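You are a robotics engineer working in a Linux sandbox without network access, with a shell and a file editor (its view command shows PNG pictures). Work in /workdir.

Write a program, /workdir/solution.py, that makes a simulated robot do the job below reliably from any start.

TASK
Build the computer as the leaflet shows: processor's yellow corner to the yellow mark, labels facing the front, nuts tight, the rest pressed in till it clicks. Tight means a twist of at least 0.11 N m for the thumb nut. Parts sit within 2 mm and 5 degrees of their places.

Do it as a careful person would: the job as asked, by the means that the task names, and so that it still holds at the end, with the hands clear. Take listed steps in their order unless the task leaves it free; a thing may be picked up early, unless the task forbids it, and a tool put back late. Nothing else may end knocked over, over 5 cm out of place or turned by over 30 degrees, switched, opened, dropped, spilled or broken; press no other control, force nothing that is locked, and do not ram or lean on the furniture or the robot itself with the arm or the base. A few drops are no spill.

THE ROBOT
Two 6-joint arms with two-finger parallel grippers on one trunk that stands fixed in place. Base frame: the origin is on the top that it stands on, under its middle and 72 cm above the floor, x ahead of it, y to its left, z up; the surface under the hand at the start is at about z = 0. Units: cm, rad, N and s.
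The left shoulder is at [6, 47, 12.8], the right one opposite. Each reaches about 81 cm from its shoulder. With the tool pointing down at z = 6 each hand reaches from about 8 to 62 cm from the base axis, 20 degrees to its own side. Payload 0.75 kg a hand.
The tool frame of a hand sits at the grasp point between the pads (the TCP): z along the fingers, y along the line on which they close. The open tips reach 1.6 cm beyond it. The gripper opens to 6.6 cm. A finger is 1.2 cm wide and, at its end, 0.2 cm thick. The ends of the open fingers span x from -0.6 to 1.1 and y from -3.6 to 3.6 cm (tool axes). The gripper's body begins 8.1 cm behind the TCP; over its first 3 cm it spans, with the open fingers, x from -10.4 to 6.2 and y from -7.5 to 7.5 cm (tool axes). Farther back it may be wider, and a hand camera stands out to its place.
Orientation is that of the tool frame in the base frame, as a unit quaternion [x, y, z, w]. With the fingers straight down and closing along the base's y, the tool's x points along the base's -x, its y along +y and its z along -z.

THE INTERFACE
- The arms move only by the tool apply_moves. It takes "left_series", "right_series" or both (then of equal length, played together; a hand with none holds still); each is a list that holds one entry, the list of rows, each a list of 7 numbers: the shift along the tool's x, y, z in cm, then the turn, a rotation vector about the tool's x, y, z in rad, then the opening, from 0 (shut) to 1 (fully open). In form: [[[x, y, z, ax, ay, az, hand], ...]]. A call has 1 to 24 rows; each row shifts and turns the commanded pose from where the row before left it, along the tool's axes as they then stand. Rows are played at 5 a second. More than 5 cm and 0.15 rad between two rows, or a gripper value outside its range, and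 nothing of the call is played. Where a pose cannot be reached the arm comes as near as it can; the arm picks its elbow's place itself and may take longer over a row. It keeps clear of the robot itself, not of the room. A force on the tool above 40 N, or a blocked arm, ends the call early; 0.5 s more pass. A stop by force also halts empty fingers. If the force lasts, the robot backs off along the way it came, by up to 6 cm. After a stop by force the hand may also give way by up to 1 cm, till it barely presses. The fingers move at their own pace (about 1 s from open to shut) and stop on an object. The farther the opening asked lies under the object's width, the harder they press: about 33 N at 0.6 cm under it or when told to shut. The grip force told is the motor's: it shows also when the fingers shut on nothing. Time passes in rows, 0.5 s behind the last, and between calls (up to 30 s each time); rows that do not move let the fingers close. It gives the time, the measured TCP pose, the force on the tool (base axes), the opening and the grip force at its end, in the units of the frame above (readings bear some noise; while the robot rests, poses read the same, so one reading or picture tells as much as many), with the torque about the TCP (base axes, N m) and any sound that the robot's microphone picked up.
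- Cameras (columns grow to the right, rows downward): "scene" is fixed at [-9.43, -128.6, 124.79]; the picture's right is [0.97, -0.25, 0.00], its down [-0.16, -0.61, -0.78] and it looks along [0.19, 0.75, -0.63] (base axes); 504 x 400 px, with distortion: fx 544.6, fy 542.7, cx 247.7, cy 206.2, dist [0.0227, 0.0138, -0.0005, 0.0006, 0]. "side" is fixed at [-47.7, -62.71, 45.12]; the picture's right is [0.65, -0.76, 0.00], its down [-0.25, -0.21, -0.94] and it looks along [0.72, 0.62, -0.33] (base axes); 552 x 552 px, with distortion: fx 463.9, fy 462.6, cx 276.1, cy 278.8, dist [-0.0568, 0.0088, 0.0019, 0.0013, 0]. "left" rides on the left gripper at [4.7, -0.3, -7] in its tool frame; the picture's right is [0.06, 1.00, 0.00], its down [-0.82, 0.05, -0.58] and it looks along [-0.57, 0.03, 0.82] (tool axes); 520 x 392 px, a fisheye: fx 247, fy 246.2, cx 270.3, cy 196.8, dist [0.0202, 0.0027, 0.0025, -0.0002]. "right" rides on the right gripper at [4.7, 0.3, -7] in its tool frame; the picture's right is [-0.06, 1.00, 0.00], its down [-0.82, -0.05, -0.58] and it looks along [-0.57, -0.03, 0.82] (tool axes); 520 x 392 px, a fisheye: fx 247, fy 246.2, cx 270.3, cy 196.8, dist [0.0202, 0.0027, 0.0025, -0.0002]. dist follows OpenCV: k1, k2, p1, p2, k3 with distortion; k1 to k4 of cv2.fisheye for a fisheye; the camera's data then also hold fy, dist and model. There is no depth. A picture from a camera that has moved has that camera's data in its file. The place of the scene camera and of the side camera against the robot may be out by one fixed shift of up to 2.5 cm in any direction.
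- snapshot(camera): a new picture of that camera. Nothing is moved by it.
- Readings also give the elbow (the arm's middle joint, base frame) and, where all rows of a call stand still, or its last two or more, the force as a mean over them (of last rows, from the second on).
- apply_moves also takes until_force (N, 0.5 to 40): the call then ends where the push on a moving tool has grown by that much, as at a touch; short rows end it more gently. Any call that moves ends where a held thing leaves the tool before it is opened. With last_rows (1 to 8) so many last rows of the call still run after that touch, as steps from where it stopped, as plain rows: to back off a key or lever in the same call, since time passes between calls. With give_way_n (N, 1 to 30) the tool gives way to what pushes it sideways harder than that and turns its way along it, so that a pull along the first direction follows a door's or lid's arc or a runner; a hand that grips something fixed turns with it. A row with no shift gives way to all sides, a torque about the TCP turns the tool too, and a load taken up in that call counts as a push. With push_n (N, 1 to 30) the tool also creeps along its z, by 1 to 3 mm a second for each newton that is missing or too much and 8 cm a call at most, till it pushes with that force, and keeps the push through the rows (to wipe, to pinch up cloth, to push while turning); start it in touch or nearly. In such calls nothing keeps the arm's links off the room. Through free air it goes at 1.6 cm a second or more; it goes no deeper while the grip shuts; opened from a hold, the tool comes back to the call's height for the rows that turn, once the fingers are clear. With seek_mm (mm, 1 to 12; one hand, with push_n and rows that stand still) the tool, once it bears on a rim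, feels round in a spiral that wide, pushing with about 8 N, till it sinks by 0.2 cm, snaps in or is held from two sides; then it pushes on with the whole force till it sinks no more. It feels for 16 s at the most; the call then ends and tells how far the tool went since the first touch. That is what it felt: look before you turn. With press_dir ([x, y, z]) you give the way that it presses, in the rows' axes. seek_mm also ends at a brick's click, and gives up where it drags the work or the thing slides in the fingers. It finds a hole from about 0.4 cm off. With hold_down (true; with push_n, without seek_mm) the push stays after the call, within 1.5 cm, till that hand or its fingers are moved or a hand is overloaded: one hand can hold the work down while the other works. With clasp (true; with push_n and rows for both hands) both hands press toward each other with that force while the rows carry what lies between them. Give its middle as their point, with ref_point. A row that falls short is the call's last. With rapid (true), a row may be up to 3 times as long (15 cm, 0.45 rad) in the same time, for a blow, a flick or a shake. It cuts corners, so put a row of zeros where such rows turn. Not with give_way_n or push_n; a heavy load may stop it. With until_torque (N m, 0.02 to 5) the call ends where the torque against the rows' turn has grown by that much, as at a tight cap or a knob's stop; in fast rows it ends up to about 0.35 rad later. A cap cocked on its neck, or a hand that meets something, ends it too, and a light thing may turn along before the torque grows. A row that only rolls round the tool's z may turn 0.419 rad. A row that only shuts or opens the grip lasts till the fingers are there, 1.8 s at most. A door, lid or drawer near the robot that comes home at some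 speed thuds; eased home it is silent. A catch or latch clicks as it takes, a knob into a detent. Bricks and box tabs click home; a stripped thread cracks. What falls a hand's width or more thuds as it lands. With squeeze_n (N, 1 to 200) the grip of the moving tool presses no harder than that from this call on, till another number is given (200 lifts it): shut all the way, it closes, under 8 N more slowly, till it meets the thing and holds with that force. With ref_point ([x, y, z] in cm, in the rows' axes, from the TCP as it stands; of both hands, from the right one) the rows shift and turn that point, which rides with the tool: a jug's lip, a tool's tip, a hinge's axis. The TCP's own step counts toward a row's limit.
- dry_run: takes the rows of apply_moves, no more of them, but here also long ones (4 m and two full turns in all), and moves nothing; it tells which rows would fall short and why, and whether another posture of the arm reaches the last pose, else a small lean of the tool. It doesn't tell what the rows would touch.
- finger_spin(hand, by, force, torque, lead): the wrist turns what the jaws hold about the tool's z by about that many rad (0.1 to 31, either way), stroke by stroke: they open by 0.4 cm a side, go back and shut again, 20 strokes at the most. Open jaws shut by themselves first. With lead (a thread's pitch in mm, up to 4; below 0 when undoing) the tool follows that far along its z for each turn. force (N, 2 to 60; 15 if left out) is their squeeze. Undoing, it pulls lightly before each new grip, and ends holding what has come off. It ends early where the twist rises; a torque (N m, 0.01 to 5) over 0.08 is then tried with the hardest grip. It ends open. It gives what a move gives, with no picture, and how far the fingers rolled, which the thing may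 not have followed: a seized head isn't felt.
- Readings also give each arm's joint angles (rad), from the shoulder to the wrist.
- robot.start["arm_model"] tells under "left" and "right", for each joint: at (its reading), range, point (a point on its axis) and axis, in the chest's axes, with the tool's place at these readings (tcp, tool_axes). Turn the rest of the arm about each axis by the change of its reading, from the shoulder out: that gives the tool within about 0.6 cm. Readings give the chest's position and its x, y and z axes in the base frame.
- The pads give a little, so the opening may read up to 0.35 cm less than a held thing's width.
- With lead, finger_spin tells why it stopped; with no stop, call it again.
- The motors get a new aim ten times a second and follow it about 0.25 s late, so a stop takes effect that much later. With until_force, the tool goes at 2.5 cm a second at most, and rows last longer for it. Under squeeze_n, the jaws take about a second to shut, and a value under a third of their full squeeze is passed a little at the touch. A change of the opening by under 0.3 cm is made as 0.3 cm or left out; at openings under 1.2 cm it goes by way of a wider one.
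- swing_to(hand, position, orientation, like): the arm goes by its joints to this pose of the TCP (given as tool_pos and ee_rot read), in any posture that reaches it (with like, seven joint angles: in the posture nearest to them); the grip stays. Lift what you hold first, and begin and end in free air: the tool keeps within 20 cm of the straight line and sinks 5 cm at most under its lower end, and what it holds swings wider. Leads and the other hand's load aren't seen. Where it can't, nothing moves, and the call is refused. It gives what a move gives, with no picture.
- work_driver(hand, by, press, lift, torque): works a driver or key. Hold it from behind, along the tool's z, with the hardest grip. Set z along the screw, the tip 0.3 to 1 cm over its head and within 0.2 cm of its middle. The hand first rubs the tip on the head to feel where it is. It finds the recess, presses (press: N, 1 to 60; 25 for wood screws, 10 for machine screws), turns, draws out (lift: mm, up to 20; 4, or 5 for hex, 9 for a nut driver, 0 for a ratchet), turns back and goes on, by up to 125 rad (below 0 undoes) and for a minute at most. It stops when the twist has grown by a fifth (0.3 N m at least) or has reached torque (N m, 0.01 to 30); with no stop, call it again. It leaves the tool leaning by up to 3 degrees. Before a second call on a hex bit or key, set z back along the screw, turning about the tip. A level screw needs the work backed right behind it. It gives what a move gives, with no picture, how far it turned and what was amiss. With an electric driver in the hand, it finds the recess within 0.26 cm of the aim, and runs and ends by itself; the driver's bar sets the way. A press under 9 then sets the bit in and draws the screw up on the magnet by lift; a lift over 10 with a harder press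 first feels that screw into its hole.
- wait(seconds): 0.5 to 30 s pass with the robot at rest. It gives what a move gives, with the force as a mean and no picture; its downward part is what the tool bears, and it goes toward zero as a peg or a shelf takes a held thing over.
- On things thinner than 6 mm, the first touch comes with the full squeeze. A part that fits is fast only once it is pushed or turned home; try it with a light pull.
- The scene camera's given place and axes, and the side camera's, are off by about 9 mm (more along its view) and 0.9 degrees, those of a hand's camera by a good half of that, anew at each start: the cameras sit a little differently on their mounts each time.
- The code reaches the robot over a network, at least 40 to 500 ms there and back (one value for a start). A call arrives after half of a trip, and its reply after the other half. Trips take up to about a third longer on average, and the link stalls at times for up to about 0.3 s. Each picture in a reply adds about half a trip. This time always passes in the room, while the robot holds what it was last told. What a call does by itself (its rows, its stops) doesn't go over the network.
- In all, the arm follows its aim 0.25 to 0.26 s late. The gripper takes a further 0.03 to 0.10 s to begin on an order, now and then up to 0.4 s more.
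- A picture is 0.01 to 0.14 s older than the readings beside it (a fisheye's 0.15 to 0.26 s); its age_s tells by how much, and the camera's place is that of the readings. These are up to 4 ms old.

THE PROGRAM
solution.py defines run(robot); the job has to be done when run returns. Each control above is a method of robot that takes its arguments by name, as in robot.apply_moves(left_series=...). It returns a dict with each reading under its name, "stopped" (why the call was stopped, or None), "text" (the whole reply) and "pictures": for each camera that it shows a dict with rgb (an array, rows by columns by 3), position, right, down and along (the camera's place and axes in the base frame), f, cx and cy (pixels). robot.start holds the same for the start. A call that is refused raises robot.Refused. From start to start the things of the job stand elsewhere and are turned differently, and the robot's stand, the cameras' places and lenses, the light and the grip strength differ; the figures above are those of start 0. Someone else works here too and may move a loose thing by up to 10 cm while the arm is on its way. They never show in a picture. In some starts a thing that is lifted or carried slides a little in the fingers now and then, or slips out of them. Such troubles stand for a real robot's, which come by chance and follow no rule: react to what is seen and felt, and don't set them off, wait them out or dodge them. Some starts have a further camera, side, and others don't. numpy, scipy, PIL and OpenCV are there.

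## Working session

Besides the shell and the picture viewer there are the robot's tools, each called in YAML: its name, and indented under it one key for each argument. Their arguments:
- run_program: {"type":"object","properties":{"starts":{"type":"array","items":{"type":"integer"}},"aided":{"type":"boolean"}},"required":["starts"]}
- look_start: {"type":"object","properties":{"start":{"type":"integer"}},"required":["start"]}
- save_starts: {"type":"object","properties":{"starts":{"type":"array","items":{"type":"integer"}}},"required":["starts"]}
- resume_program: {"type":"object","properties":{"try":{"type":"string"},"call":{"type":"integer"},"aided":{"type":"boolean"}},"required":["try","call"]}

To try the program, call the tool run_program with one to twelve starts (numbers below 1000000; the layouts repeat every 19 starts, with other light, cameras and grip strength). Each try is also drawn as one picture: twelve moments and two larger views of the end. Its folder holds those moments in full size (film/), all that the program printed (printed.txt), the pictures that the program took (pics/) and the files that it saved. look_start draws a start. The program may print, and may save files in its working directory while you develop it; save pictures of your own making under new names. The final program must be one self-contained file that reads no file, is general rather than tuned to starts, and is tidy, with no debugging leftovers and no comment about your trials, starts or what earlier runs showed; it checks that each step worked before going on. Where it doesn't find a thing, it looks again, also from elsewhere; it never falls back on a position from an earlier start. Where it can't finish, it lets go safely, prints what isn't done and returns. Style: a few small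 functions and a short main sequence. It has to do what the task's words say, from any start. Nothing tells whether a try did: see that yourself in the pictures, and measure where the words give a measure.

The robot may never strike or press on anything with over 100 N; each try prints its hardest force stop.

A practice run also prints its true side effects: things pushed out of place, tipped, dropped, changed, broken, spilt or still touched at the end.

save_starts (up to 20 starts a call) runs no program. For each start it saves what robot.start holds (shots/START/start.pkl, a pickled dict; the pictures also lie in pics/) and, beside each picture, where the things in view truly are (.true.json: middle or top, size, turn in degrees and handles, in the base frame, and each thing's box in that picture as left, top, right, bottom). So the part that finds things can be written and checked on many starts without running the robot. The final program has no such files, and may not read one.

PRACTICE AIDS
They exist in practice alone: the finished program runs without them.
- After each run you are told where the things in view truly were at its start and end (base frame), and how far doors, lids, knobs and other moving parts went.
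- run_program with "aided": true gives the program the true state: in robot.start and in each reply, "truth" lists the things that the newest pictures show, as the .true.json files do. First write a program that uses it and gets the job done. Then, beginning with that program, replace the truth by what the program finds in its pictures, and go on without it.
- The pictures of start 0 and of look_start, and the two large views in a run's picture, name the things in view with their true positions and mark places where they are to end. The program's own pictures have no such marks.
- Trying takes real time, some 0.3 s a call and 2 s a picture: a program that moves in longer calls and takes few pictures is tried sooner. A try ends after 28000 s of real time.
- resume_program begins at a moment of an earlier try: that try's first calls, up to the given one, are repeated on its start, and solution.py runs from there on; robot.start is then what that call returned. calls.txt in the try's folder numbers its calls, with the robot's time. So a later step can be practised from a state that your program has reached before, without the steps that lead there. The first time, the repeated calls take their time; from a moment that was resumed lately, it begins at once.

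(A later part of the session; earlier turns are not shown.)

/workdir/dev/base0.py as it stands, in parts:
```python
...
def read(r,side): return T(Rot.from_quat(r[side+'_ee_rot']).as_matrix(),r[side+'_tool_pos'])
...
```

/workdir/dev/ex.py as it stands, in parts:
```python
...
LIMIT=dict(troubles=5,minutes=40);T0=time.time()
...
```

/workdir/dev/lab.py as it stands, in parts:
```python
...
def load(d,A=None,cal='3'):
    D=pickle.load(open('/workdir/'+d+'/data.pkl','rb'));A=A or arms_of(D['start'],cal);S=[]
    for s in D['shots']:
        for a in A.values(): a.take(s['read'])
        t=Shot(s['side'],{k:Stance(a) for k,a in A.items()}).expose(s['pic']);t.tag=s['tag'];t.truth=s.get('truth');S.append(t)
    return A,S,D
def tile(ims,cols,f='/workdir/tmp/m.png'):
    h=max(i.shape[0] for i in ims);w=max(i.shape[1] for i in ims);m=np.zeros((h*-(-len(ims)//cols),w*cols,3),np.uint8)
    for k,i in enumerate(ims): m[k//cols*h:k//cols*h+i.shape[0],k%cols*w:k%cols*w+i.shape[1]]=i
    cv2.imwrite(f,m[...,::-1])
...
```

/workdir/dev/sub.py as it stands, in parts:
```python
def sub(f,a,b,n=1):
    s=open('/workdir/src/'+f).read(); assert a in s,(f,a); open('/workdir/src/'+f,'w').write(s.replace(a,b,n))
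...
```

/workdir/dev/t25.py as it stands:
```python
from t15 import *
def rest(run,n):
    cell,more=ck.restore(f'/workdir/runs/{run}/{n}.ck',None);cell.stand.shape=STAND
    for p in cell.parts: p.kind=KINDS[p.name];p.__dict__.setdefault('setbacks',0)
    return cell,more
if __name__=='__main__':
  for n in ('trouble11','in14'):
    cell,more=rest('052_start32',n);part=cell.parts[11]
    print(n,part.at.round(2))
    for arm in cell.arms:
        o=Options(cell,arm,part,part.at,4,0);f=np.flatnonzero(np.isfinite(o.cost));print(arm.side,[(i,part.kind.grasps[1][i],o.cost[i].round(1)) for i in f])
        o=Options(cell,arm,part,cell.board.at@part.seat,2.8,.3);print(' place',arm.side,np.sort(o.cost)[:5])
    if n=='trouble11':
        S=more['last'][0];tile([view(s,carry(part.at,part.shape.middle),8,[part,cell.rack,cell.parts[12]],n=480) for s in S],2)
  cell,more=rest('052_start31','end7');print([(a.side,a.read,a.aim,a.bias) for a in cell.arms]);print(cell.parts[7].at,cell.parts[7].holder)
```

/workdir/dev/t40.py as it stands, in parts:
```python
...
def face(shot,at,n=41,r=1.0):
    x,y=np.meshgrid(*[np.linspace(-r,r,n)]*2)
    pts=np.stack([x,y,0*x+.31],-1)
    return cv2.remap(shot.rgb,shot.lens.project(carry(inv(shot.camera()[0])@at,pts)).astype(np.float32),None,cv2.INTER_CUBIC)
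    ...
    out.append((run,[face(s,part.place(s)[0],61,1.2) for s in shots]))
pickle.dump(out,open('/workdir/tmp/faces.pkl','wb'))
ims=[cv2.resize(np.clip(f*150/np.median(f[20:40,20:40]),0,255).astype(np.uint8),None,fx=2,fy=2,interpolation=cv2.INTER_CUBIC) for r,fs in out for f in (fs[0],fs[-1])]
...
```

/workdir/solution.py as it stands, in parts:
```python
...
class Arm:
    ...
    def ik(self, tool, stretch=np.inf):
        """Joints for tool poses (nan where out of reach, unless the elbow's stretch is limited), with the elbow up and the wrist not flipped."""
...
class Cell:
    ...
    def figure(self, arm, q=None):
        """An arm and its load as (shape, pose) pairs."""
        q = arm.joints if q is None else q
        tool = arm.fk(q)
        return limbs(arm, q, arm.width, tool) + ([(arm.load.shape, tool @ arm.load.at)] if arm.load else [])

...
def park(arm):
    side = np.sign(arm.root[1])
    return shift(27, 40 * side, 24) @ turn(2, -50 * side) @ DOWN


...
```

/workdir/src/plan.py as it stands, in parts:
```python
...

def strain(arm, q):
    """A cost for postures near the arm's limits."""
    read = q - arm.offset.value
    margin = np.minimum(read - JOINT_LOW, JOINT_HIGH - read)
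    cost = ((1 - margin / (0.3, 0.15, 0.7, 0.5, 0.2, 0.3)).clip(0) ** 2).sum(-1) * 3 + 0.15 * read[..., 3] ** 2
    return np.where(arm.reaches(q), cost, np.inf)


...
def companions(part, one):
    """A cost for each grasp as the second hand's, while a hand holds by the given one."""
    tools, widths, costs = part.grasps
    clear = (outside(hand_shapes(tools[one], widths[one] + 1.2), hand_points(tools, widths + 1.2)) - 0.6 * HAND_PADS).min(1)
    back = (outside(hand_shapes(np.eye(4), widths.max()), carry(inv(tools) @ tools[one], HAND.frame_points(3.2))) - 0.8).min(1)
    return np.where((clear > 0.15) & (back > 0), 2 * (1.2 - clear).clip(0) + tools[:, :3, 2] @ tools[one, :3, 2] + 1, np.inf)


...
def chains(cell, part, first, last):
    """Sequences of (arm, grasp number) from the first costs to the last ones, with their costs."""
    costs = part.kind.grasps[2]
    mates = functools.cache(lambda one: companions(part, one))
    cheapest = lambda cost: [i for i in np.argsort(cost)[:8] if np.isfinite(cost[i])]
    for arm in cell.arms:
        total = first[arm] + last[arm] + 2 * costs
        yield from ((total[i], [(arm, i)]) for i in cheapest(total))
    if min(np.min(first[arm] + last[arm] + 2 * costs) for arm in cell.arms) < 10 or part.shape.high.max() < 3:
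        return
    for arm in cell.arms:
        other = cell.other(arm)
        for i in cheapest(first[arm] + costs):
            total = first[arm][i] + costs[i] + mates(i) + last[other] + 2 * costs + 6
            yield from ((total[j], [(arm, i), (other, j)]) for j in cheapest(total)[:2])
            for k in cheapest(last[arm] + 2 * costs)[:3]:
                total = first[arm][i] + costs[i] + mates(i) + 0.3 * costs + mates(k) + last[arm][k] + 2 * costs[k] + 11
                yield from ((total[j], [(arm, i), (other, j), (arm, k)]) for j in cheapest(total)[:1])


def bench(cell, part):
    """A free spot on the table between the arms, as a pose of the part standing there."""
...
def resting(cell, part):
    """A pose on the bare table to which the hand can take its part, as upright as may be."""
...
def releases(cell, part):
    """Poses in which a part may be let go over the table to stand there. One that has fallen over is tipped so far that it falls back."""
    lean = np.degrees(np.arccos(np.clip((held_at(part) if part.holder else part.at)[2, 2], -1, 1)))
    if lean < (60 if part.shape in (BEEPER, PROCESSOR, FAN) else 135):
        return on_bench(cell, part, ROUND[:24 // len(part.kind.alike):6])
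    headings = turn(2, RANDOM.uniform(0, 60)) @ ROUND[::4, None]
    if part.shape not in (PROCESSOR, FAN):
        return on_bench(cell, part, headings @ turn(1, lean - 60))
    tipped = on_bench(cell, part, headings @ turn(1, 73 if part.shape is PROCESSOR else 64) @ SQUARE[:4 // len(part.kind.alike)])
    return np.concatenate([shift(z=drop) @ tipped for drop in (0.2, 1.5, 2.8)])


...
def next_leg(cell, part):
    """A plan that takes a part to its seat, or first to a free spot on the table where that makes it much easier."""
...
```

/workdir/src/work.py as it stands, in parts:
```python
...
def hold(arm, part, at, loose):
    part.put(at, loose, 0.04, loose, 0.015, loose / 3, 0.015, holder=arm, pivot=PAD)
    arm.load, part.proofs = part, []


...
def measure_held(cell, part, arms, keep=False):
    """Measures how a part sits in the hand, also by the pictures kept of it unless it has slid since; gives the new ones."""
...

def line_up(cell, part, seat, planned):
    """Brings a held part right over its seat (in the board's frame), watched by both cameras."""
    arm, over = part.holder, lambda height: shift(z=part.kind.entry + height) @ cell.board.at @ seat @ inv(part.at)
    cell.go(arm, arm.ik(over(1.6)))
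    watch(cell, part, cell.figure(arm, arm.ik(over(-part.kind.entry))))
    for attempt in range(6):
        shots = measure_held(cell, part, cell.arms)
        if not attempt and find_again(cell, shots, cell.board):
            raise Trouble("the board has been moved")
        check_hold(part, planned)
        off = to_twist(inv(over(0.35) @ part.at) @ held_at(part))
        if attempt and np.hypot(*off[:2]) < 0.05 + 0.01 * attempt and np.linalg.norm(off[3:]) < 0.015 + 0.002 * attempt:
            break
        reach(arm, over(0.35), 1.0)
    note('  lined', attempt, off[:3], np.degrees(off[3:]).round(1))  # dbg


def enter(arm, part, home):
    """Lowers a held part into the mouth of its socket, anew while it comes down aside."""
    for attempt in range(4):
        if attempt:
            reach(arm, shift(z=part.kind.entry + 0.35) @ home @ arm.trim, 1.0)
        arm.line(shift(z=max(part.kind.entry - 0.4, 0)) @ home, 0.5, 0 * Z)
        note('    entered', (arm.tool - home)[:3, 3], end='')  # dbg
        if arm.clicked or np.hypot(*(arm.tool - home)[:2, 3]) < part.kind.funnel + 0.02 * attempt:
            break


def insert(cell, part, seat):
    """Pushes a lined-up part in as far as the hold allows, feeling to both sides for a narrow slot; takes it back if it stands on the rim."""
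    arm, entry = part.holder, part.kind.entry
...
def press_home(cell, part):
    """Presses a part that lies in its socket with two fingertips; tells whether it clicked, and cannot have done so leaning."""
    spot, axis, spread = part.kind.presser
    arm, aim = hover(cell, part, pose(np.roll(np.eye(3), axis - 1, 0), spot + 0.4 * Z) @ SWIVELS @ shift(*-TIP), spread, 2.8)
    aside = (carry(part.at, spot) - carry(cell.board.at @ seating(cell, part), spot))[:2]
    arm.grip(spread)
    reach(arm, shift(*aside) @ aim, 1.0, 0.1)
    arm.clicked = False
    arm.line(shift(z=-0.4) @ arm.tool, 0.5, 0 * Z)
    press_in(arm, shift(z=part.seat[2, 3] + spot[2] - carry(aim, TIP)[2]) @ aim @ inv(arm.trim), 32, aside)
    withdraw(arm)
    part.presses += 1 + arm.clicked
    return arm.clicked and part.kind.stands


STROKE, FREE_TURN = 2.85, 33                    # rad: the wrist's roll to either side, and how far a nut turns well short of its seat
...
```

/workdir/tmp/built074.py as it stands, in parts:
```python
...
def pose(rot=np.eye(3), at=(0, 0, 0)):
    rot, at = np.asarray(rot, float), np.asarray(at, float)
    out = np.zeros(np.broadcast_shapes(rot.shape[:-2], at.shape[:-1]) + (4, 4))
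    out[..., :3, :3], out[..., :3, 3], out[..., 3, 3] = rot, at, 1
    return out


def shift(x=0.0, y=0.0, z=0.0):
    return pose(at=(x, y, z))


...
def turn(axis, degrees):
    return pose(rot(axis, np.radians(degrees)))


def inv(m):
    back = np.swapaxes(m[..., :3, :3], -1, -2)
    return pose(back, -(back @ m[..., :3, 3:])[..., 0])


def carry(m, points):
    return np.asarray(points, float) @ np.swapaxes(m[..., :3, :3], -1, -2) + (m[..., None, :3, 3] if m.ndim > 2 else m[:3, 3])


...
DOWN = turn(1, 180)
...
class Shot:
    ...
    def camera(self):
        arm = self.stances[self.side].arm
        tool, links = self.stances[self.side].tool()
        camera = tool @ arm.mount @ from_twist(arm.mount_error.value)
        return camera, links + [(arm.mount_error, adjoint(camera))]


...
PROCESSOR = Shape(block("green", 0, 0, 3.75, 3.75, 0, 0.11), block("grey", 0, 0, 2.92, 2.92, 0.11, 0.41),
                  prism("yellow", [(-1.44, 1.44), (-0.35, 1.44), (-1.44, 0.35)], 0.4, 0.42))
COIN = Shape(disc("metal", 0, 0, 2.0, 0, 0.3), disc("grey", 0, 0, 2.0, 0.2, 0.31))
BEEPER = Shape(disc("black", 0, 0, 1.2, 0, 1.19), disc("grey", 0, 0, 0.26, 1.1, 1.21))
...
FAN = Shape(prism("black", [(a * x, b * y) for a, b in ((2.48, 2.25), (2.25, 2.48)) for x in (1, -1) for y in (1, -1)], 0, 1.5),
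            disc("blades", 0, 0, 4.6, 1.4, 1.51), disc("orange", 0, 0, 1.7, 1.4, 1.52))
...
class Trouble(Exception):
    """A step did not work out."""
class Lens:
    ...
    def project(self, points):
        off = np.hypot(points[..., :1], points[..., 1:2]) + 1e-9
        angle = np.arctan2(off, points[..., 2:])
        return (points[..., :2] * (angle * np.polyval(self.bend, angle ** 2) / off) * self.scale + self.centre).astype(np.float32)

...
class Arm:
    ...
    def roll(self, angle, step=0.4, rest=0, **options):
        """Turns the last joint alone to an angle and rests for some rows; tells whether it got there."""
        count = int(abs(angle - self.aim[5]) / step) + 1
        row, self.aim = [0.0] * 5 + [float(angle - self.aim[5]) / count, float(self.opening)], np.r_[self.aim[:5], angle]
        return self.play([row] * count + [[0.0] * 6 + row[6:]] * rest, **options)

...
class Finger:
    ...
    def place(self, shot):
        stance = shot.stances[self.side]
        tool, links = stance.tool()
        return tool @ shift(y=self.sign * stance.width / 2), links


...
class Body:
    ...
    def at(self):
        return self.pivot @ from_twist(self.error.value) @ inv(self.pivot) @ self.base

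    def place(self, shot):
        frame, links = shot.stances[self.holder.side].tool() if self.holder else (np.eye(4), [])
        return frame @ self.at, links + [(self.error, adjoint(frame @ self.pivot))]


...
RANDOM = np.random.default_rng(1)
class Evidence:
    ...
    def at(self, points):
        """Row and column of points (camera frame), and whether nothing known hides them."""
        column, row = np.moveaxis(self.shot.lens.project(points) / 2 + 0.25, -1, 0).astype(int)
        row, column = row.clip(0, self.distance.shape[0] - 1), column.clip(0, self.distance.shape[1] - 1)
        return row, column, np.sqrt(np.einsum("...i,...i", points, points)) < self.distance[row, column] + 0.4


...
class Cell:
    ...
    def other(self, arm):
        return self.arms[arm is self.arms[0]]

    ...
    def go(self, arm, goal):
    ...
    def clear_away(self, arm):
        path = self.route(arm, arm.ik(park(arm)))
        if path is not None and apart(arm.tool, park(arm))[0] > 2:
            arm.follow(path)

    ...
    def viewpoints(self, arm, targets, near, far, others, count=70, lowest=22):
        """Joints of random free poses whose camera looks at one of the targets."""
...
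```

View /workdir/tmp/m.png

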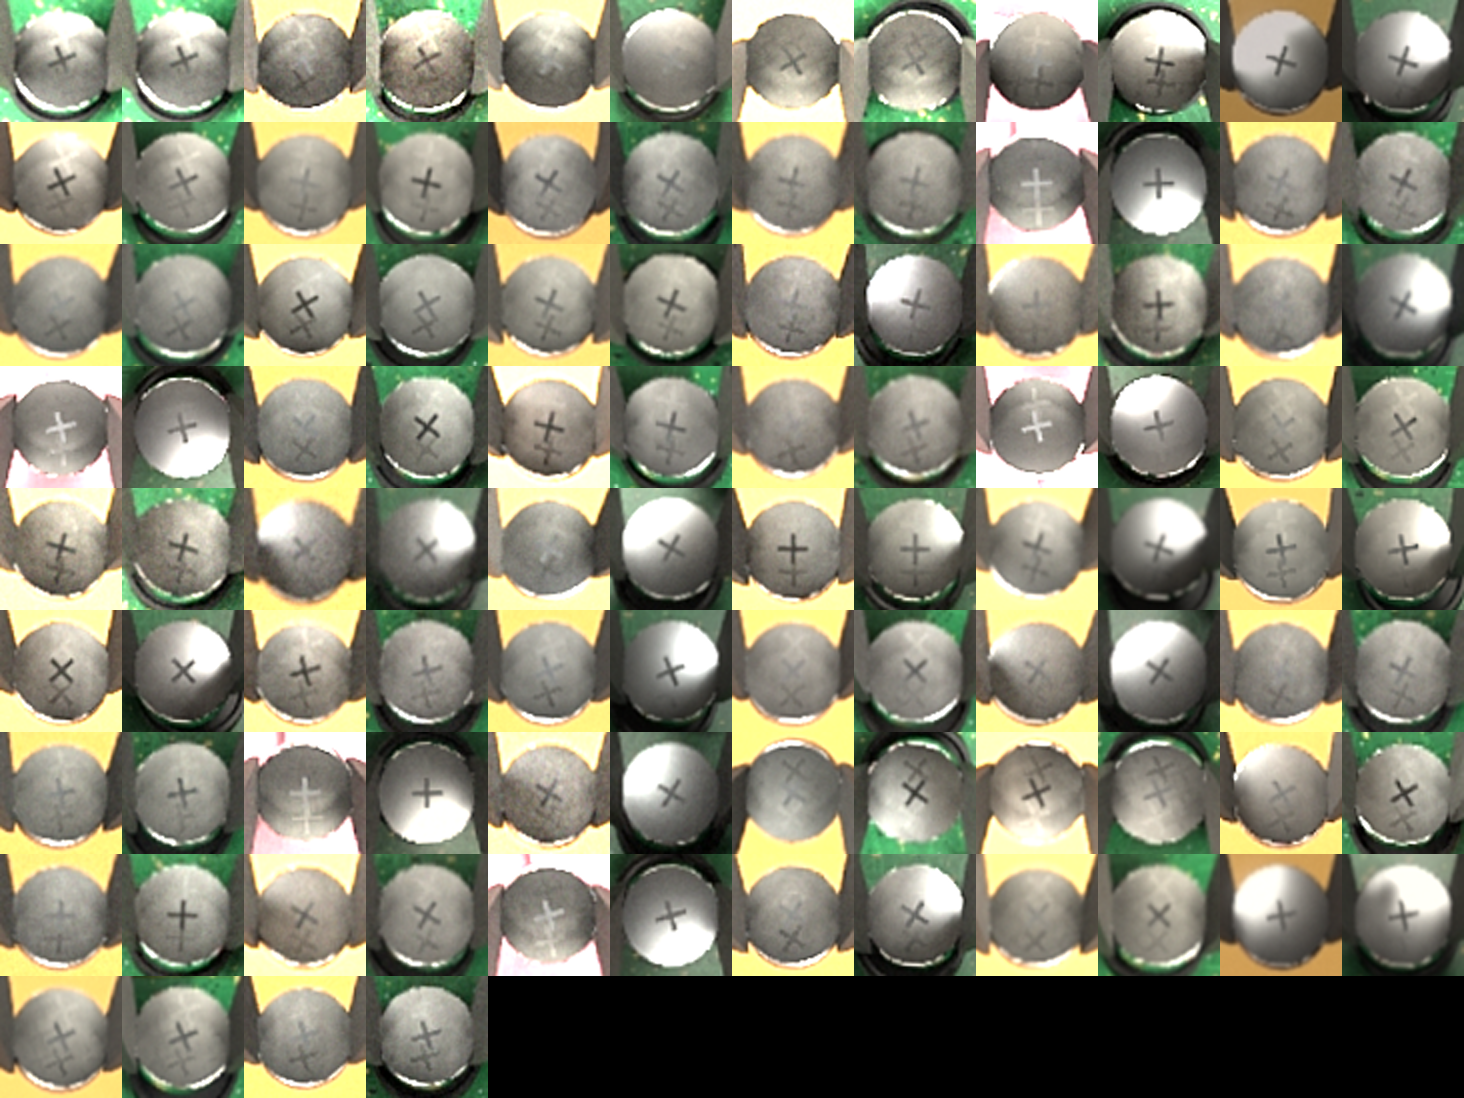

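```bash
cd /workdir/dev; cat > t41.py <<'E'
from t25 import *
def cross(face):
    """face: 41x41 rgb, 0.05 cm a pixel"""
    grey=np.log(face.mean(-1).clip(1)).astype(np.float32);best=0
    for angle in range(0,90,6):
        g=cv2.warpAffine(grey,cv2.getRotationMatrix2D((20,20),angle,1),(41,41),flags=cv2.INTER_CUBIC)
        arms=[]
        for im,back in((g,lambda a:a),(g.T,np.transpose)):
            b=cv2.blur(np.ascontiguousarray(im),(5,1))
            ridge=b-(np.roll(b,2,0)+np.roll(b,-2,0))/2
            arms+=[back(np.roll(ridge,s,1)) for s in(-4,4)]
        arms=np.array(arms)[:,13:28,13:28]
        best=max(best,np.maximum(arms.min(0),-arms.max(0)).max()/(np.median(np.abs(arms))+.002))
    return best
if __name__=='__main__':
  F=pickle.load(open('/workdir/tmp/faces.pkl','rb'))
  def cut(f): return f[5:56,5:56]
  for r,fs in F: print(r,[round(cross(cv2.resize(cut(f),(41,41),interpolation=cv2.INTER_AREA)),1) for f in fs],end=' | ')
  print();ims=[]
  for n,(x,y,a,b) in {'339':(244,218,21,20),'345':(244,218,21.5,19),'350':(244,218,21.5,19),'355':(244,218,21.5,19),'366':(244,249,16,15),'385':(229,164,17,15),'389':(222,241,12,13),'392':(244,249,16,15),'296':(245,242,18,16),'325':(249,249,18,16),'287':(264,192,15,13),'258':(381,280,15,16)}.items():
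    im=cv2.imread(f'/workdir/runs/075_start210/pics/{n}_left.png')[::-1,::-1,::-1].astype(np.float32)
    u,v=np.meshgrid(*[np.linspace(-1,1,41,dtype=np.float32)]*2);f=cv2.remap(np.ascontiguousarray(im),x+a*u,y+b*v,cv2.INTER_CUBIC)
    print(n,round(cross(f),1),end=' | ');ims.append(cv2.resize(np.clip(f*150/np.median(f),0,255).astype(np.uint8),None,fx=3,fy=3))
  tile(ims,6)
E
python t41.py; cat sub.py; sed -n 1,200p ../src/cell.py | cut -c1-200
```

```text
018_start14 [np.float32(4.3)] | 046_start22 [np.float32(2.9), np.float32(2.9), np.float32(4.6)] | 046_start23 [np.float32(2.4), np.float32(2.4), np.float32(2.3)] | 050_start24 [np.float32(4.7), np.float32(4.7), np.float32(3.0)] | 050_start25 [np.float32(3.0), np.float32(3.0), np.float32(7.0)] | 051_start28 [np.float32(15.6), np.float32(15.6), np.float32(11.5)] | 052_start29 [np.float32(9.3), np.float32(9.3), np.float32(6.4)] | 052_start30 [np.float32(3.2), np.float32(3.2), np.float32(10.4)] | 052_start31 [np.float32(5.6), np.float32(5.6), np.float32(5.0)] | 052_start32 [np.float32(3.1), np.float32(3.1), np.float32(3.8)] | 053_start34 [np.float32(5.8), np.float32(5.8), np.float32(12.2)] | 053_start37 [np.float32(2.7), np.float32(2.7), np.float32(5.7)] | 053_start47 [np.float32(5.6), np.float32(5.6), np.float32(5.2)] | 053_start49 [np.float32(10.4), np.float32(10.4), np.float32(6.2)] | 054_start52 [np.float32(4.6), np.float32(4.6), np.float32(7.3)] | 054_start54 [np.float32(2.2), np.float32(2.2), np.float32(8.7)] | 054_start55 [np.float32(1.7), np.float32(1.7), np.float32(10.2)] | 054_start57 [np.float32(1.5), np.float32(1.5), np.float32(7.1)] | 055_start63 [np.float32(7.3), np.float32(7.3), np.float32(8.1)] | 055_start65 [np.float32(6.0), np.float32(6.0), np.float32(11.3)] | 055_start70 [np.float32(10.2), np.float32(10.2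), np.float32(4.5)] | 055_start74 [np.float32(1.4), np.float32(1.4), np.float32(4.5)] | 059_start63 [np.float32(7.8), np.float32(7.8), np.float32(8.6)] | 059_start77 [np.float32(3.2), np.float32(3.2), np.float32(6.5)] | 059_start79 [np.float32(7.8), np.float32(7.8), np.float32(8.2)] | 059_start80 [np.float32(4.2), np.float32(4.2), np.float32(7.0)] | 060_start81 [np.float32(3.9), np.float32(3.9), np.float32(10.1)] | 060_start83 [np.float32(14.3), np.float32(14.3), np.float32(11.4)] | 060_start84 [np.float32(3.1), np.float32(3.1), np.float32(6.7)] | 060_start85 [np.float32(5.9), np.float32(5.9), np.float32(10.9)] | 061_start104 [np.float32(9.0), np.float32(9.0), np.float32(10.9)] | 061_start89 [np.float32(9.9), np.float32(9.9), np.float32(4.2)] | 061_start95 [np.float32(2.3), np.float32(2.3), np.float32(9.8)] | 061_start97 [np.float32(5.4), np.float32(5.4), np.float32(6.2)] | 062_start86 [np.float32(4.1), np.float32(4.1), np.float32(9.1)] | 062_start87 [np.float32(2.0), np.float32(2.0), np.float32(4.4)] | 062_start88 [np.float32(3.0), np.float32(3.0), np.float32(7.0)] | 062_start91 [np.float32(3.3), np.float32(3.3), np.float32(11.0)] | 066_start102 [np.float32(5.4), np.float32(5.4), np.float32(10.1)] | 066_start103 [np.float32(4.0), np.float32(4.0), np.float32(10.8)] | 066_start105 [np.float32(9.1), np.float32(9.1), np.float32(3.7)] | 066_start106 [np.float32(3.6), np.float32(3.6), np.float32(8.7)] | 070_start107 [np.float32(1.8), np.float32(1.8), np.float32(10.6)] | 070_start108 [np.float32(5.8), np.float32(5.8), np.float32(7.9)] | 070_start110 [np.float32(3.6), np.float32(3.6), np.float32(9.2)] | 070_start161 [np.float32(3.5), np.float32(3.5), np.float32(8.2)] | 074_start197 [np.float32(2.3), np.float32(2.3), np.float32(6.8)] | 074_start198 [np.float32(8.4), np.float32(8.4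), np.float32(9.1)] | 074_start200 [np.float32(5.0), np.float32(5.0), np.float32(7.5)] | 074_start201 [np.float32(3.5), np.float32(3.5), np.float32(7.9)] | 
339 1.6 | 345 2.0 | 350 1.6 | 355 2.0 | 366 1.3 | 385 1.5 | 389 1.3 | 392 1.2 | 296 2.1 | 325 0.9 | 287 1.1 | 258 0.9 | def sub(f,a,b,n=1):
    s=open('/workdir/src/'+f).read(); assert a in s,(f,a); open('/workdir/src/'+f,'w').write(s.replace(a,b,n))
def cut(f,a,b,new):
    s=open('/workdir/src/'+f).read(); i=s.index(a); j=s.index(b,i) if b else len(s); open('/workdir/src/'+f,'w').write(s[:i]+new+s[j:])
from parts import *


# ---------------------------------------------------------------- the work cell: what is known, and moving and looking in it

class Cell:
    def __init__(self, robot):
        self.robot, self.arms = robot, [Arm(robot, side) for side in ("left", "right")]
        self.fingers = {arm: [Finger(arm.side, sign) for sign in (1, -1)] for arm in self.arms}
        self.stand, self.desk, self.leaflet, self.board, self.tray, self.rack, self.haze = self.bodies = [
            Body(name, shape) for name, shape in dict(stand=STAND, desk=DESK, leaflet=LEAFLET, board=BOARD, tray=TRAY, rack=RACK, haze=HAZE).items()]
        self.stand.put(np.eye(4), 1)
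        self.mapped, self.built, self.steps = (None, None), {}, leaflet_steps(self.tray, self.rack)
        self.parts = [part for step in self.steps for part in step]
        self.bodies += self.parts

    def other(self, arm):
        return self.arms[arm is self.arms[0]]

    def reshape_board(self):
        self.board.shape = Shape(*BOARD.solids, *[solid.moved(at) for part, at in self.built.items() for solid in part.shape.solids])

    def lying(self, but=()):
        return [(body.shape, body.at) for body in self.bodies if body.base is not None and not body.holder and body not in but]

    def ground(self, but=()):
        placed = self.lying(but)
        key = self.board.shape, np.round([at for _, at in placed], 2).tobytes()
        if key != self.mapped[0]:
            self.mapped = key, Ground(placed)
        return self.mapped[1]

    def figure(self, arm, q=None):
        """An arm and its load as (shape, pose) pairs."""
        q = arm.joints if q is None else q
        tool = arm.fk(q)
        return limbs(arm, q, arm.width, tool) + ([(arm.load.shape, tool @ arm.load.at)] if arm.load else [])

    def room(self, *arguments, **options):
        return self.rooms(*arguments, **options).min(0)

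    def rooms(self, arm, q, ground, width=None, others=None, drop=0.0, loaded=True):
        """For each row of joints, how far the arm and its load stay from the room and its own foot, and how far from the other arm."""
        tools, joints, axes = arm.frames(q)
        forearm = joints[:, 2:3] + np.linspace(0, 1, 9)[:, None] * (joints[:, 3:4] - joints[:, 2:3])
        points, pads = [hand_points(tools, arm.width if width is None else width), forearm], [HAND_PADS, np.full(9, 1.5)]
        if arm.load and loaded:
            points.append(carry(tools @ arm.load.at, arm.load.shape.hull_points))
            pads.append(np.zeros(points[-1].shape[1]))
        points, pads = np.concatenate(points, 1), np.concatenate(pads)
        out = (ground.room(points - np.reshape(drop, (-1, 1, 1)) * Z) - pads).min(1)
        corner = joints[:, 2] + 0.2 * np.cross(joints[:, 2] - joints[:, 1], axes[:, 1])
        around = np.concatenate([forearm, corner[:, None]], 1)[:, None] + 2.5 * np.r_[np.eye(3), -Z[None]][:, None]
        from_foot = np.hypot((np.linalg.norm((points - arm.shoulder)[..., :2], axis=-1) - 9).clip(0), points[..., 2] - 5.5)
        out = np.min([out, ground.room(around).min((1, 2)) - 1.3, from_foot.min(1) - 3.5], 0)
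        others = self.figure(self.other(arm)) if others is None else others
        beside = np.minimum((outside(others, points) - pads).min(1), outside(others, forearm).min(1) - 5) if others else out + 9
        return np.array([out, beside])

    def route(self, arm, goal):
        """A free way of the joints to the goal, by way of raised poses where needed; None if there is none."""
        if not np.all(np.isfinite(goal)):
            return None
        ground, ends = self.ground(), np.array([arm.joints, goal])
        tools, tight = arm.fk(ends), np.maximum(self.rooms(arm, ends, ground), [(-9, -0.8), (-9, 0)])
        stops = [[q] for q in ends]
        for tool, vias in zip(tools, stops):
            back = unit((arm.shoulder - tool[:3, 3]) * (1, 1, 0))
            tries = arm.ik(np.array([shift(*(up * Z + inward * back - out * tool[:3, 2])) @ tool for up, inward, out in (
                (5, 0, 0), (0, 0, 5), (10, 0, 0), (8, 4, 0), (16, 0, 0), (14, 8, 0), (5, 0, 10), (22, 10, 0), (10, 18, 0))]))
            vias += list(tries[arm.reaches(tries) & (tries[:, 2] > 0.5)])

        @functools.cache
        def free(a, b, widening):
            path = arm.swept(np.array(a), np.array(b), 1.5)
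            spots = arm.fk(path)[:, :3, 3]
            gone = np.linalg.norm(spots[:, None] - tools[:, :3, 3], axis=-1) + 6 * np.abs(path[:, None] - ends).max(-1)
            needed = np.minimum(np.minimum(tight[:, None] + 0.05 * gone, tight.clip(0.3)[:, None] + widening * gone).min(-1) - 0.2, 1.0)
            return np.all(self.rooms(arm, path, ground, drop=np.minimum(0.25 * gone.min(1), 2.5)) > needed)

        ways = [[ends[0], a, b, goal] for a in stops[0] for b in stops[1]] + [[ends[0], a, arm.ik(park(arm)), b, goal] for a in stops[0] for b in stops[1]]
        ways.sort(key=lambda way: np.abs(np.diff(way, axis=0) * (3, 3, 3, 1, 1, 1)).max(1).sum())
        for widening, way in itertools.product((0.05, 0.015), ways):
            legs = [(a, b) for a, b in itertools.pairwise(way) if np.any(a != b)]
            if all(free(tuple(a), tuple(b), widening) for a, b in legs):
                return np.concatenate([part for a, b in legs for part in (arm.swept(a, b), [b])] or [[goal]])
        return None

    def go(self, arm, goal):
        path = self.route(arm, goal)
        if path is None and not self.other(arm).load:
            self.clear_away(self.other(arm))
            path = self.route(arm, goal)
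        if path is None:
            raise Trouble(f"no free way for the {arm.side} arm")
        arm.trim = np.eye(4)
        if not arm.follow(path):
            raise Trouble(f"the {arm.side} arm was stopped: {arm.reply['stopped']}")

    def clear_away(self, arm):
        path = self.route(arm, arm.ik(park(arm)))
        if path is not None and apart(arm.tool, park(arm))[0] > 2:
            arm.follow(path)

    def widen(self, arm):
        """Opens the fingers as far as there is room."""
        widths = np.linspace(FULL_WIDTH, arm.width, 5)
        rooms = self.room(arm, np.tile(arm.joints, (5, 1)), self.ground(), widths)
        width = widths[np.argmax(rooms > min(rooms[-1] - 0.01, 0.3))]
        if width > arm.width + 0.4:
            arm.grip(width)

    def free_hand(self, arm):
        """Readies a hand for looking: open, and with the other arm out of the way."""
        self.clear_away(self.other(arm))
        self.widen(arm)

    def shoot(self, *arms):
        reply = self.robot.wait(seconds=0.5)
        for arm in self.arms:
            arm.take(reply)
        stances = {arm.side: Stance(arm) for arm in self.arms}
        return [Shot(arm.side, stances).expose(self.robot.snapshot(camera=arm.side)["pictures"][arm.side]) for arm in arms]

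    def viewpoints(self, arm, targets, near, far, others, count=70, lowest=22):
        """Joints of random free poses whose camera looks at one of the targets."""
        n = 2500
        look = np.einsum("nij,njk->nik", rot(1, RANDOM.uniform(-0.75, -0.1, n)), rot(0, RANDOM.uniform(-0.2, 0.2, n)))[..., 2]
        turned = rot(2, RANDOM.uniform(-np.pi, np.pi, n)) @ rot(1, RANDOM.uniform(-1.1, 0.9, n)) @ rot(0, RANDOM.normal(0, 0.3, n)) @ DOWN[:3, :3]
        reach = (turned @ (arm.mount[:3, 3] + look * RANDOM.uniform(near, far, (n, 1)))[..., None])[..., 0]
        q = arm.ik(pose(turned, targets[RANDOM.integers(len(targets), size=n)] - reach))
        q = q[arm.reaches(q) & (q[:, 2] > 0.6) & (np.abs(q[:, 3]) < 1.9) & ((turned @ look[..., None])[:, 2, 0] < -np.sin(np.radians(lowest)))][:4 * count]
        return q[self.room(arm, q, self.ground(), FULL_WIDTH, others, 1.5) > 1.0][:count] if len(q) else q

    def in_sight(self, arm, q, points, placed):
        """Which of the points the camera would see with the arm at q."""
        camera = arm.fk(q) @ arm.mount
        sight = points - camera[:3, 3]
        far = np.linalg.norm(sight, axis=1)
        free = trace(placed + hand_shapes(arm.fk(q), FULL_WIDTH), camera[:3, 3], sight / far[:, None])[0] > far - 0.3
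        return free & arm.lens.inside(arm.lens.project(sight @ camera[:3, :3]), 15), sight

    def reachable(self, arm, choices, merits):
        """The best of some rows of joints to which there is a free way."""
        for number in np.argsort(merits)[::-1][:8]:
            if np.isfinite(merits[number]) and self.route(arm, choices[number]) is not None:
                return choices[number]
        raise Trouble(f"no place for the {arm.side} hand to go")

    def look_from(self, arm, q):
        self.go(arm, q)
        self.widen(arm)
        return self.shoot(arm)[0]


def park(arm):
    side = np.sign(arm.root[1])
    return shift(27, 40 * side, 24) @ turn(2, -50 * side) @ DOWN


HAZE = Shape(box("unknown", -5, 75, -60, 60, 0, 13), Solid("unknown", [(x, y, z) for x, z in ((42, 0), (58, 28), (75, 28), (75, 0)) for y in (-32, 42)]))
```

View /workdir/tmp/m.png

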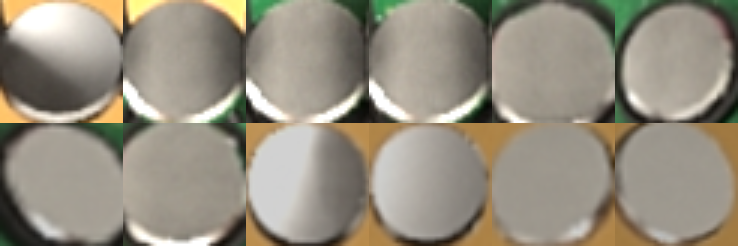

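```bash
cd /workdir/dev; cat > e.py <<'E'
from sub import *
s=open('/workdir/src/finder.py').read().rstrip('\n')+'''


def cross_contrast(shot, at):
    """How far a cross of light or dark lines stands out from the grain on the coin cell's top, if the cell is at this pose."""
    grid = np.mgrid[-14:15, -14:15, 0:1].reshape(3, 29, 29).T * 0.05 + COIN.high * Z
    contrasts = []
    for angle in range(0, 90, 6):
        arms, pixels = [], shot.lens.project(carry(inv(shot.camera()[0]) @ at @ turn(2, angle), grid))
        face = np.log(cv2.remap(shot.rgb.mean(-1), pixels, None, cv2.INTER_CUBIC).clip(1))
        for along, size in enumerate(((1, 5), (5, 1))):
            smooth = cv2.blur(face, size)
            ridges = smooth - (np.roll(smooth, 2, 1 - along) + np.roll(smooth, -2, 1 - along)) / 2
            arms += [np.roll(ridges, out, along)[7:-7, 7:-7] for out in (-4, 4)]
        contrasts.append(np.maximum(np.min(arms, 0), -np.max(arms, 0)).max() / (np.median(np.abs(arms)) + 0.002))
    return max(contrasts)


def shows_cross(part, shots):
    """Whether the camera of the hand that holds the coin cell has seen the cross on its top."""
    note('    cross', np.array([cross_contrast(shot, part.place(shot)[0]) for shot in shots if shot.side == part.holder.side]))  # dbg
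    return any(cross_contrast(shot, part.place(shot)[0]) > 3.4 for shot in shots if shot.side == part.holder.side)
'''
open('/workdir/src/finder.py','w').write(s)
sub('plan.py',"< 10 or part.shape.high.max() < 3:","< 10 or (part.shape.high.max() < 3 and not from_beneath(part)):")
sub('plan.py','''def strain(arm, q):''','''def from_beneath(part):
    """Whether the coin cell is held the wrong way up, so that it has to change hands."""
    return part.shape is COIN and part.holder is not None and part.at[2, 2] > 0


def strain(arm, q):''')
sub('plan.py',"if lean < (60 if part.shape in (BEEPER, PROCESSOR, FAN) else 135):","if part.shape is COIN or lean < (60 if part.shape in (BEEPER, PROCESSOR, FAN) else 135):")
sub('work.py','''    """Brings a held part right over its seat (in the board's frame), watched by both cameras."""''','''    """Brings a held part right over its seat (in the board's frame), watched by both cameras; gives their last shots."""''')
sub('work.py','''np.degrees(off[3:]).round(1))  # dbg

''','''np.degrees(off[3:]).round(1))  # dbg
    return shots


def check_face(cell, part):
    """Turns the held coin cell in the light till its cross is seen; if none is, notes that it is held from beneath."""
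    arm = part.holder
    cell.clear_away(cell.other(arm))
    for q in cell.viewpoints(arm, bench(cell, part)[None, :3, 3], 14, 19, None, 7, 45):
        cell.go(arm, q)
        if shows_cross(part, measure_held(cell, part, [arm])):
            return
    hold(arm, part, part.at @ shift(z=COIN.high[2]) @ DOWN @ turn(2, 90), 0.1)
    raise Trouble("the coin cell is upside down")

''')
sub('work.py','''    line_up(cell, part, seat, planned)
    mark(cell, 'over')''','''    shots = line_up(cell, part, seat, planned)
    if part.shape is COIN and not shows_cross(part, part.proofs + shots):
        check_face(cell, part)
        line_up(cell, part, seat, planned)
    mark(cell, 'over')''')
sub('work.py','''    part.presses += 1 + arm.clicked
''','''    part.presses += 1 + arm.clicked
    if not arm.clicked:
        print(f"{part.name}: pressed, but no click was heard")
''')
E
python e.py; cat > t42.py <<'E'
from t25 import *
import glob,builtins
R=[]
for f in sorted(glob.glob('/workdir/runs/*/over1.ck'))[1:]:
    run=f.split('/')[-2];cell,more=rest(run,'over1');part=cell.parts[1]
    S=[s for s in part.proofs[:1]+more['last'][0] if s.side==part.holder.side]
    R.append([cross_contrast(s,part.place(s)[0]) for s in S])
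print(np.sort(np.max(R,1)).round(1),np.mean(np.array(R)>3.4,0))
s=S[-1];N=[]
for blur in (.3,.6,1):
    for _ in range(60):
        s.rgb=cv2.GaussianBlur((120+RANDOM.normal(size=s.rgb.shape[:2]+(1,))*np.ones(3)*12).astype(np.float32),None,blur);N.append(cross_contrast(s,part.place(s)[0]))
    print(blur,np.sort(N)[[30,-3,-2,-1]].round(1));N=[]
for run in('074_start197','074_start198','074_start200','070_start110','070_start108'):
    cell,more=rest(run,'over1');part=cell.parts[1];cell.built={};arm=part.holder
    print(from_beneath(part),len(cell.viewpoints(arm, bench(cell, part)[None, :3, 3], 14, 19, None, 7, 45)),end=' ')
    hold(arm, part, part.at @ shift(z=COIN.high[2]) @ DOWN @ turn(2, 90), 0.1);t=time.time()
    print(from_beneath(part),companions(part,part.grasp).round(1),resting(cell,part)[2,2].round(2))
    try:
        plan,final=next_leg(cell,part);print([(a.side,i) for a,i in plan.chain],plan.cost,final,time.time()-t)
    except Trouble as e: print(e)
E
python t42.py
```

```text
[ 2.6  3.9  4.6  4.7  4.8  5.   5.9  6.   6.1  7.   7.1  7.2  7.2  7.5  7.7  7.7  8.   8.1  8.2  8.6  9.   9.1  9.2  9.3  9.5  9.7  9.7  9.7  9.9  9.9 10.  10.4 10.6 10.7 10.8 11.2 11.4 11.7 11.8 12.  12.  12.  12.5 12.8 12.9 13.1 13.8 15.3 17.5] [0.67 0.67 0.96]
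0.3 [1.8 2.2 2.2 2.3]
0.6 [1.8 2.3 2.4 2.8]
1 [1.7 2.2 2.3 2.4]
False 3 True [0.5 0.4 inf 0.5 0.5 0.5 0.5 0.4 0.4 0.5] -0.64
[('left', np.int64(2)), ('right', np.int64(7))] 8.552082453697343 False 1.161496877670288
False 0 True [0.4 0.2 inf 0.2 0.4 0.4 0.3 0.2 0.2 0.4] -0.66
[('left', np.int64(2)), ('right', np.int64(7))] 8.32572389620294 False 0.9891843795776367
False 0 True [0.4 0.3 inf 0.3 0.4 0.4 0.3 0.2 0.3 0.4] -0.66
[('left', np.int64(2)), ('right', np.int64(7))] 8.358615339382522 False 1.0555784702301025
False 7 True [0.5 0.5 0.4 0.5 0.7 0.7 inf 0.4 0.4 0.5] -0.5
[('right', np.int64(6)), ('left', np.int64(2))] 12.199385072620714 True 1.1748735904693604
False 0 True [0.3 0.2 inf 0.3 0.4 0.3 0.2 0.2 0.3 0.3] -0.66
[('left', np.int64(2)), ('right', np.int64(7))] 8.328146068317839 False 1.044248104095459
```

```bash
cd /workdir/dev; cat > t43.py <<'E'
from t25 import *
for run in('074_start197','074_start198','074_start200','070_start110','070_start108'):
    cell,more=rest(run,'over1');part=cell.parts[1];cell.built={};arm=part.holder;o=cell.other(arm)
    F=cell.figure(o,o.ik(park(o)))
    print(bench(cell,part)[:2,3],[len(cell.viewpoints(arm, bench(cell, part)[None, :3, 3], a, b, F, 40, c)) for a,b,c in((14,19,45),(14,22,35))])
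E
python t43.py; cat whole.py; cat > coin.py <<'E'
import sys; sys.path[:0]=['/workdir/dev','/workdir/src']
from ex import *
import work
def run(robot):
    real,state=work.shows_cross,dict(forced=True)
    def fake(part,shots):
        seen=real(part,shots)
        return seen and not state['forced']
    realcheck=work.check_face
    def check(cell,part):
        try: realcheck(cell,part)
        except Trouble as e:
            if 'upside' in str(e): state['forced']=False
            raise
    work.shows_cross,work.check_face=fake,check
    LIMIT['troubles']=7
    go(robot,ks=[1])
E
cp coin.py ../solution.py
```

```text
[17.  0.] [40, 40]
[17.  0.] [40, 40]
[17.  0.] [40, 40]
[ 13. -10.] [40, 40]
[17.  0.] [40, 40]
import sys; sys.path.insert(0,'/workdir/dev')
from ex import *
def run(robot): go(robot)
```

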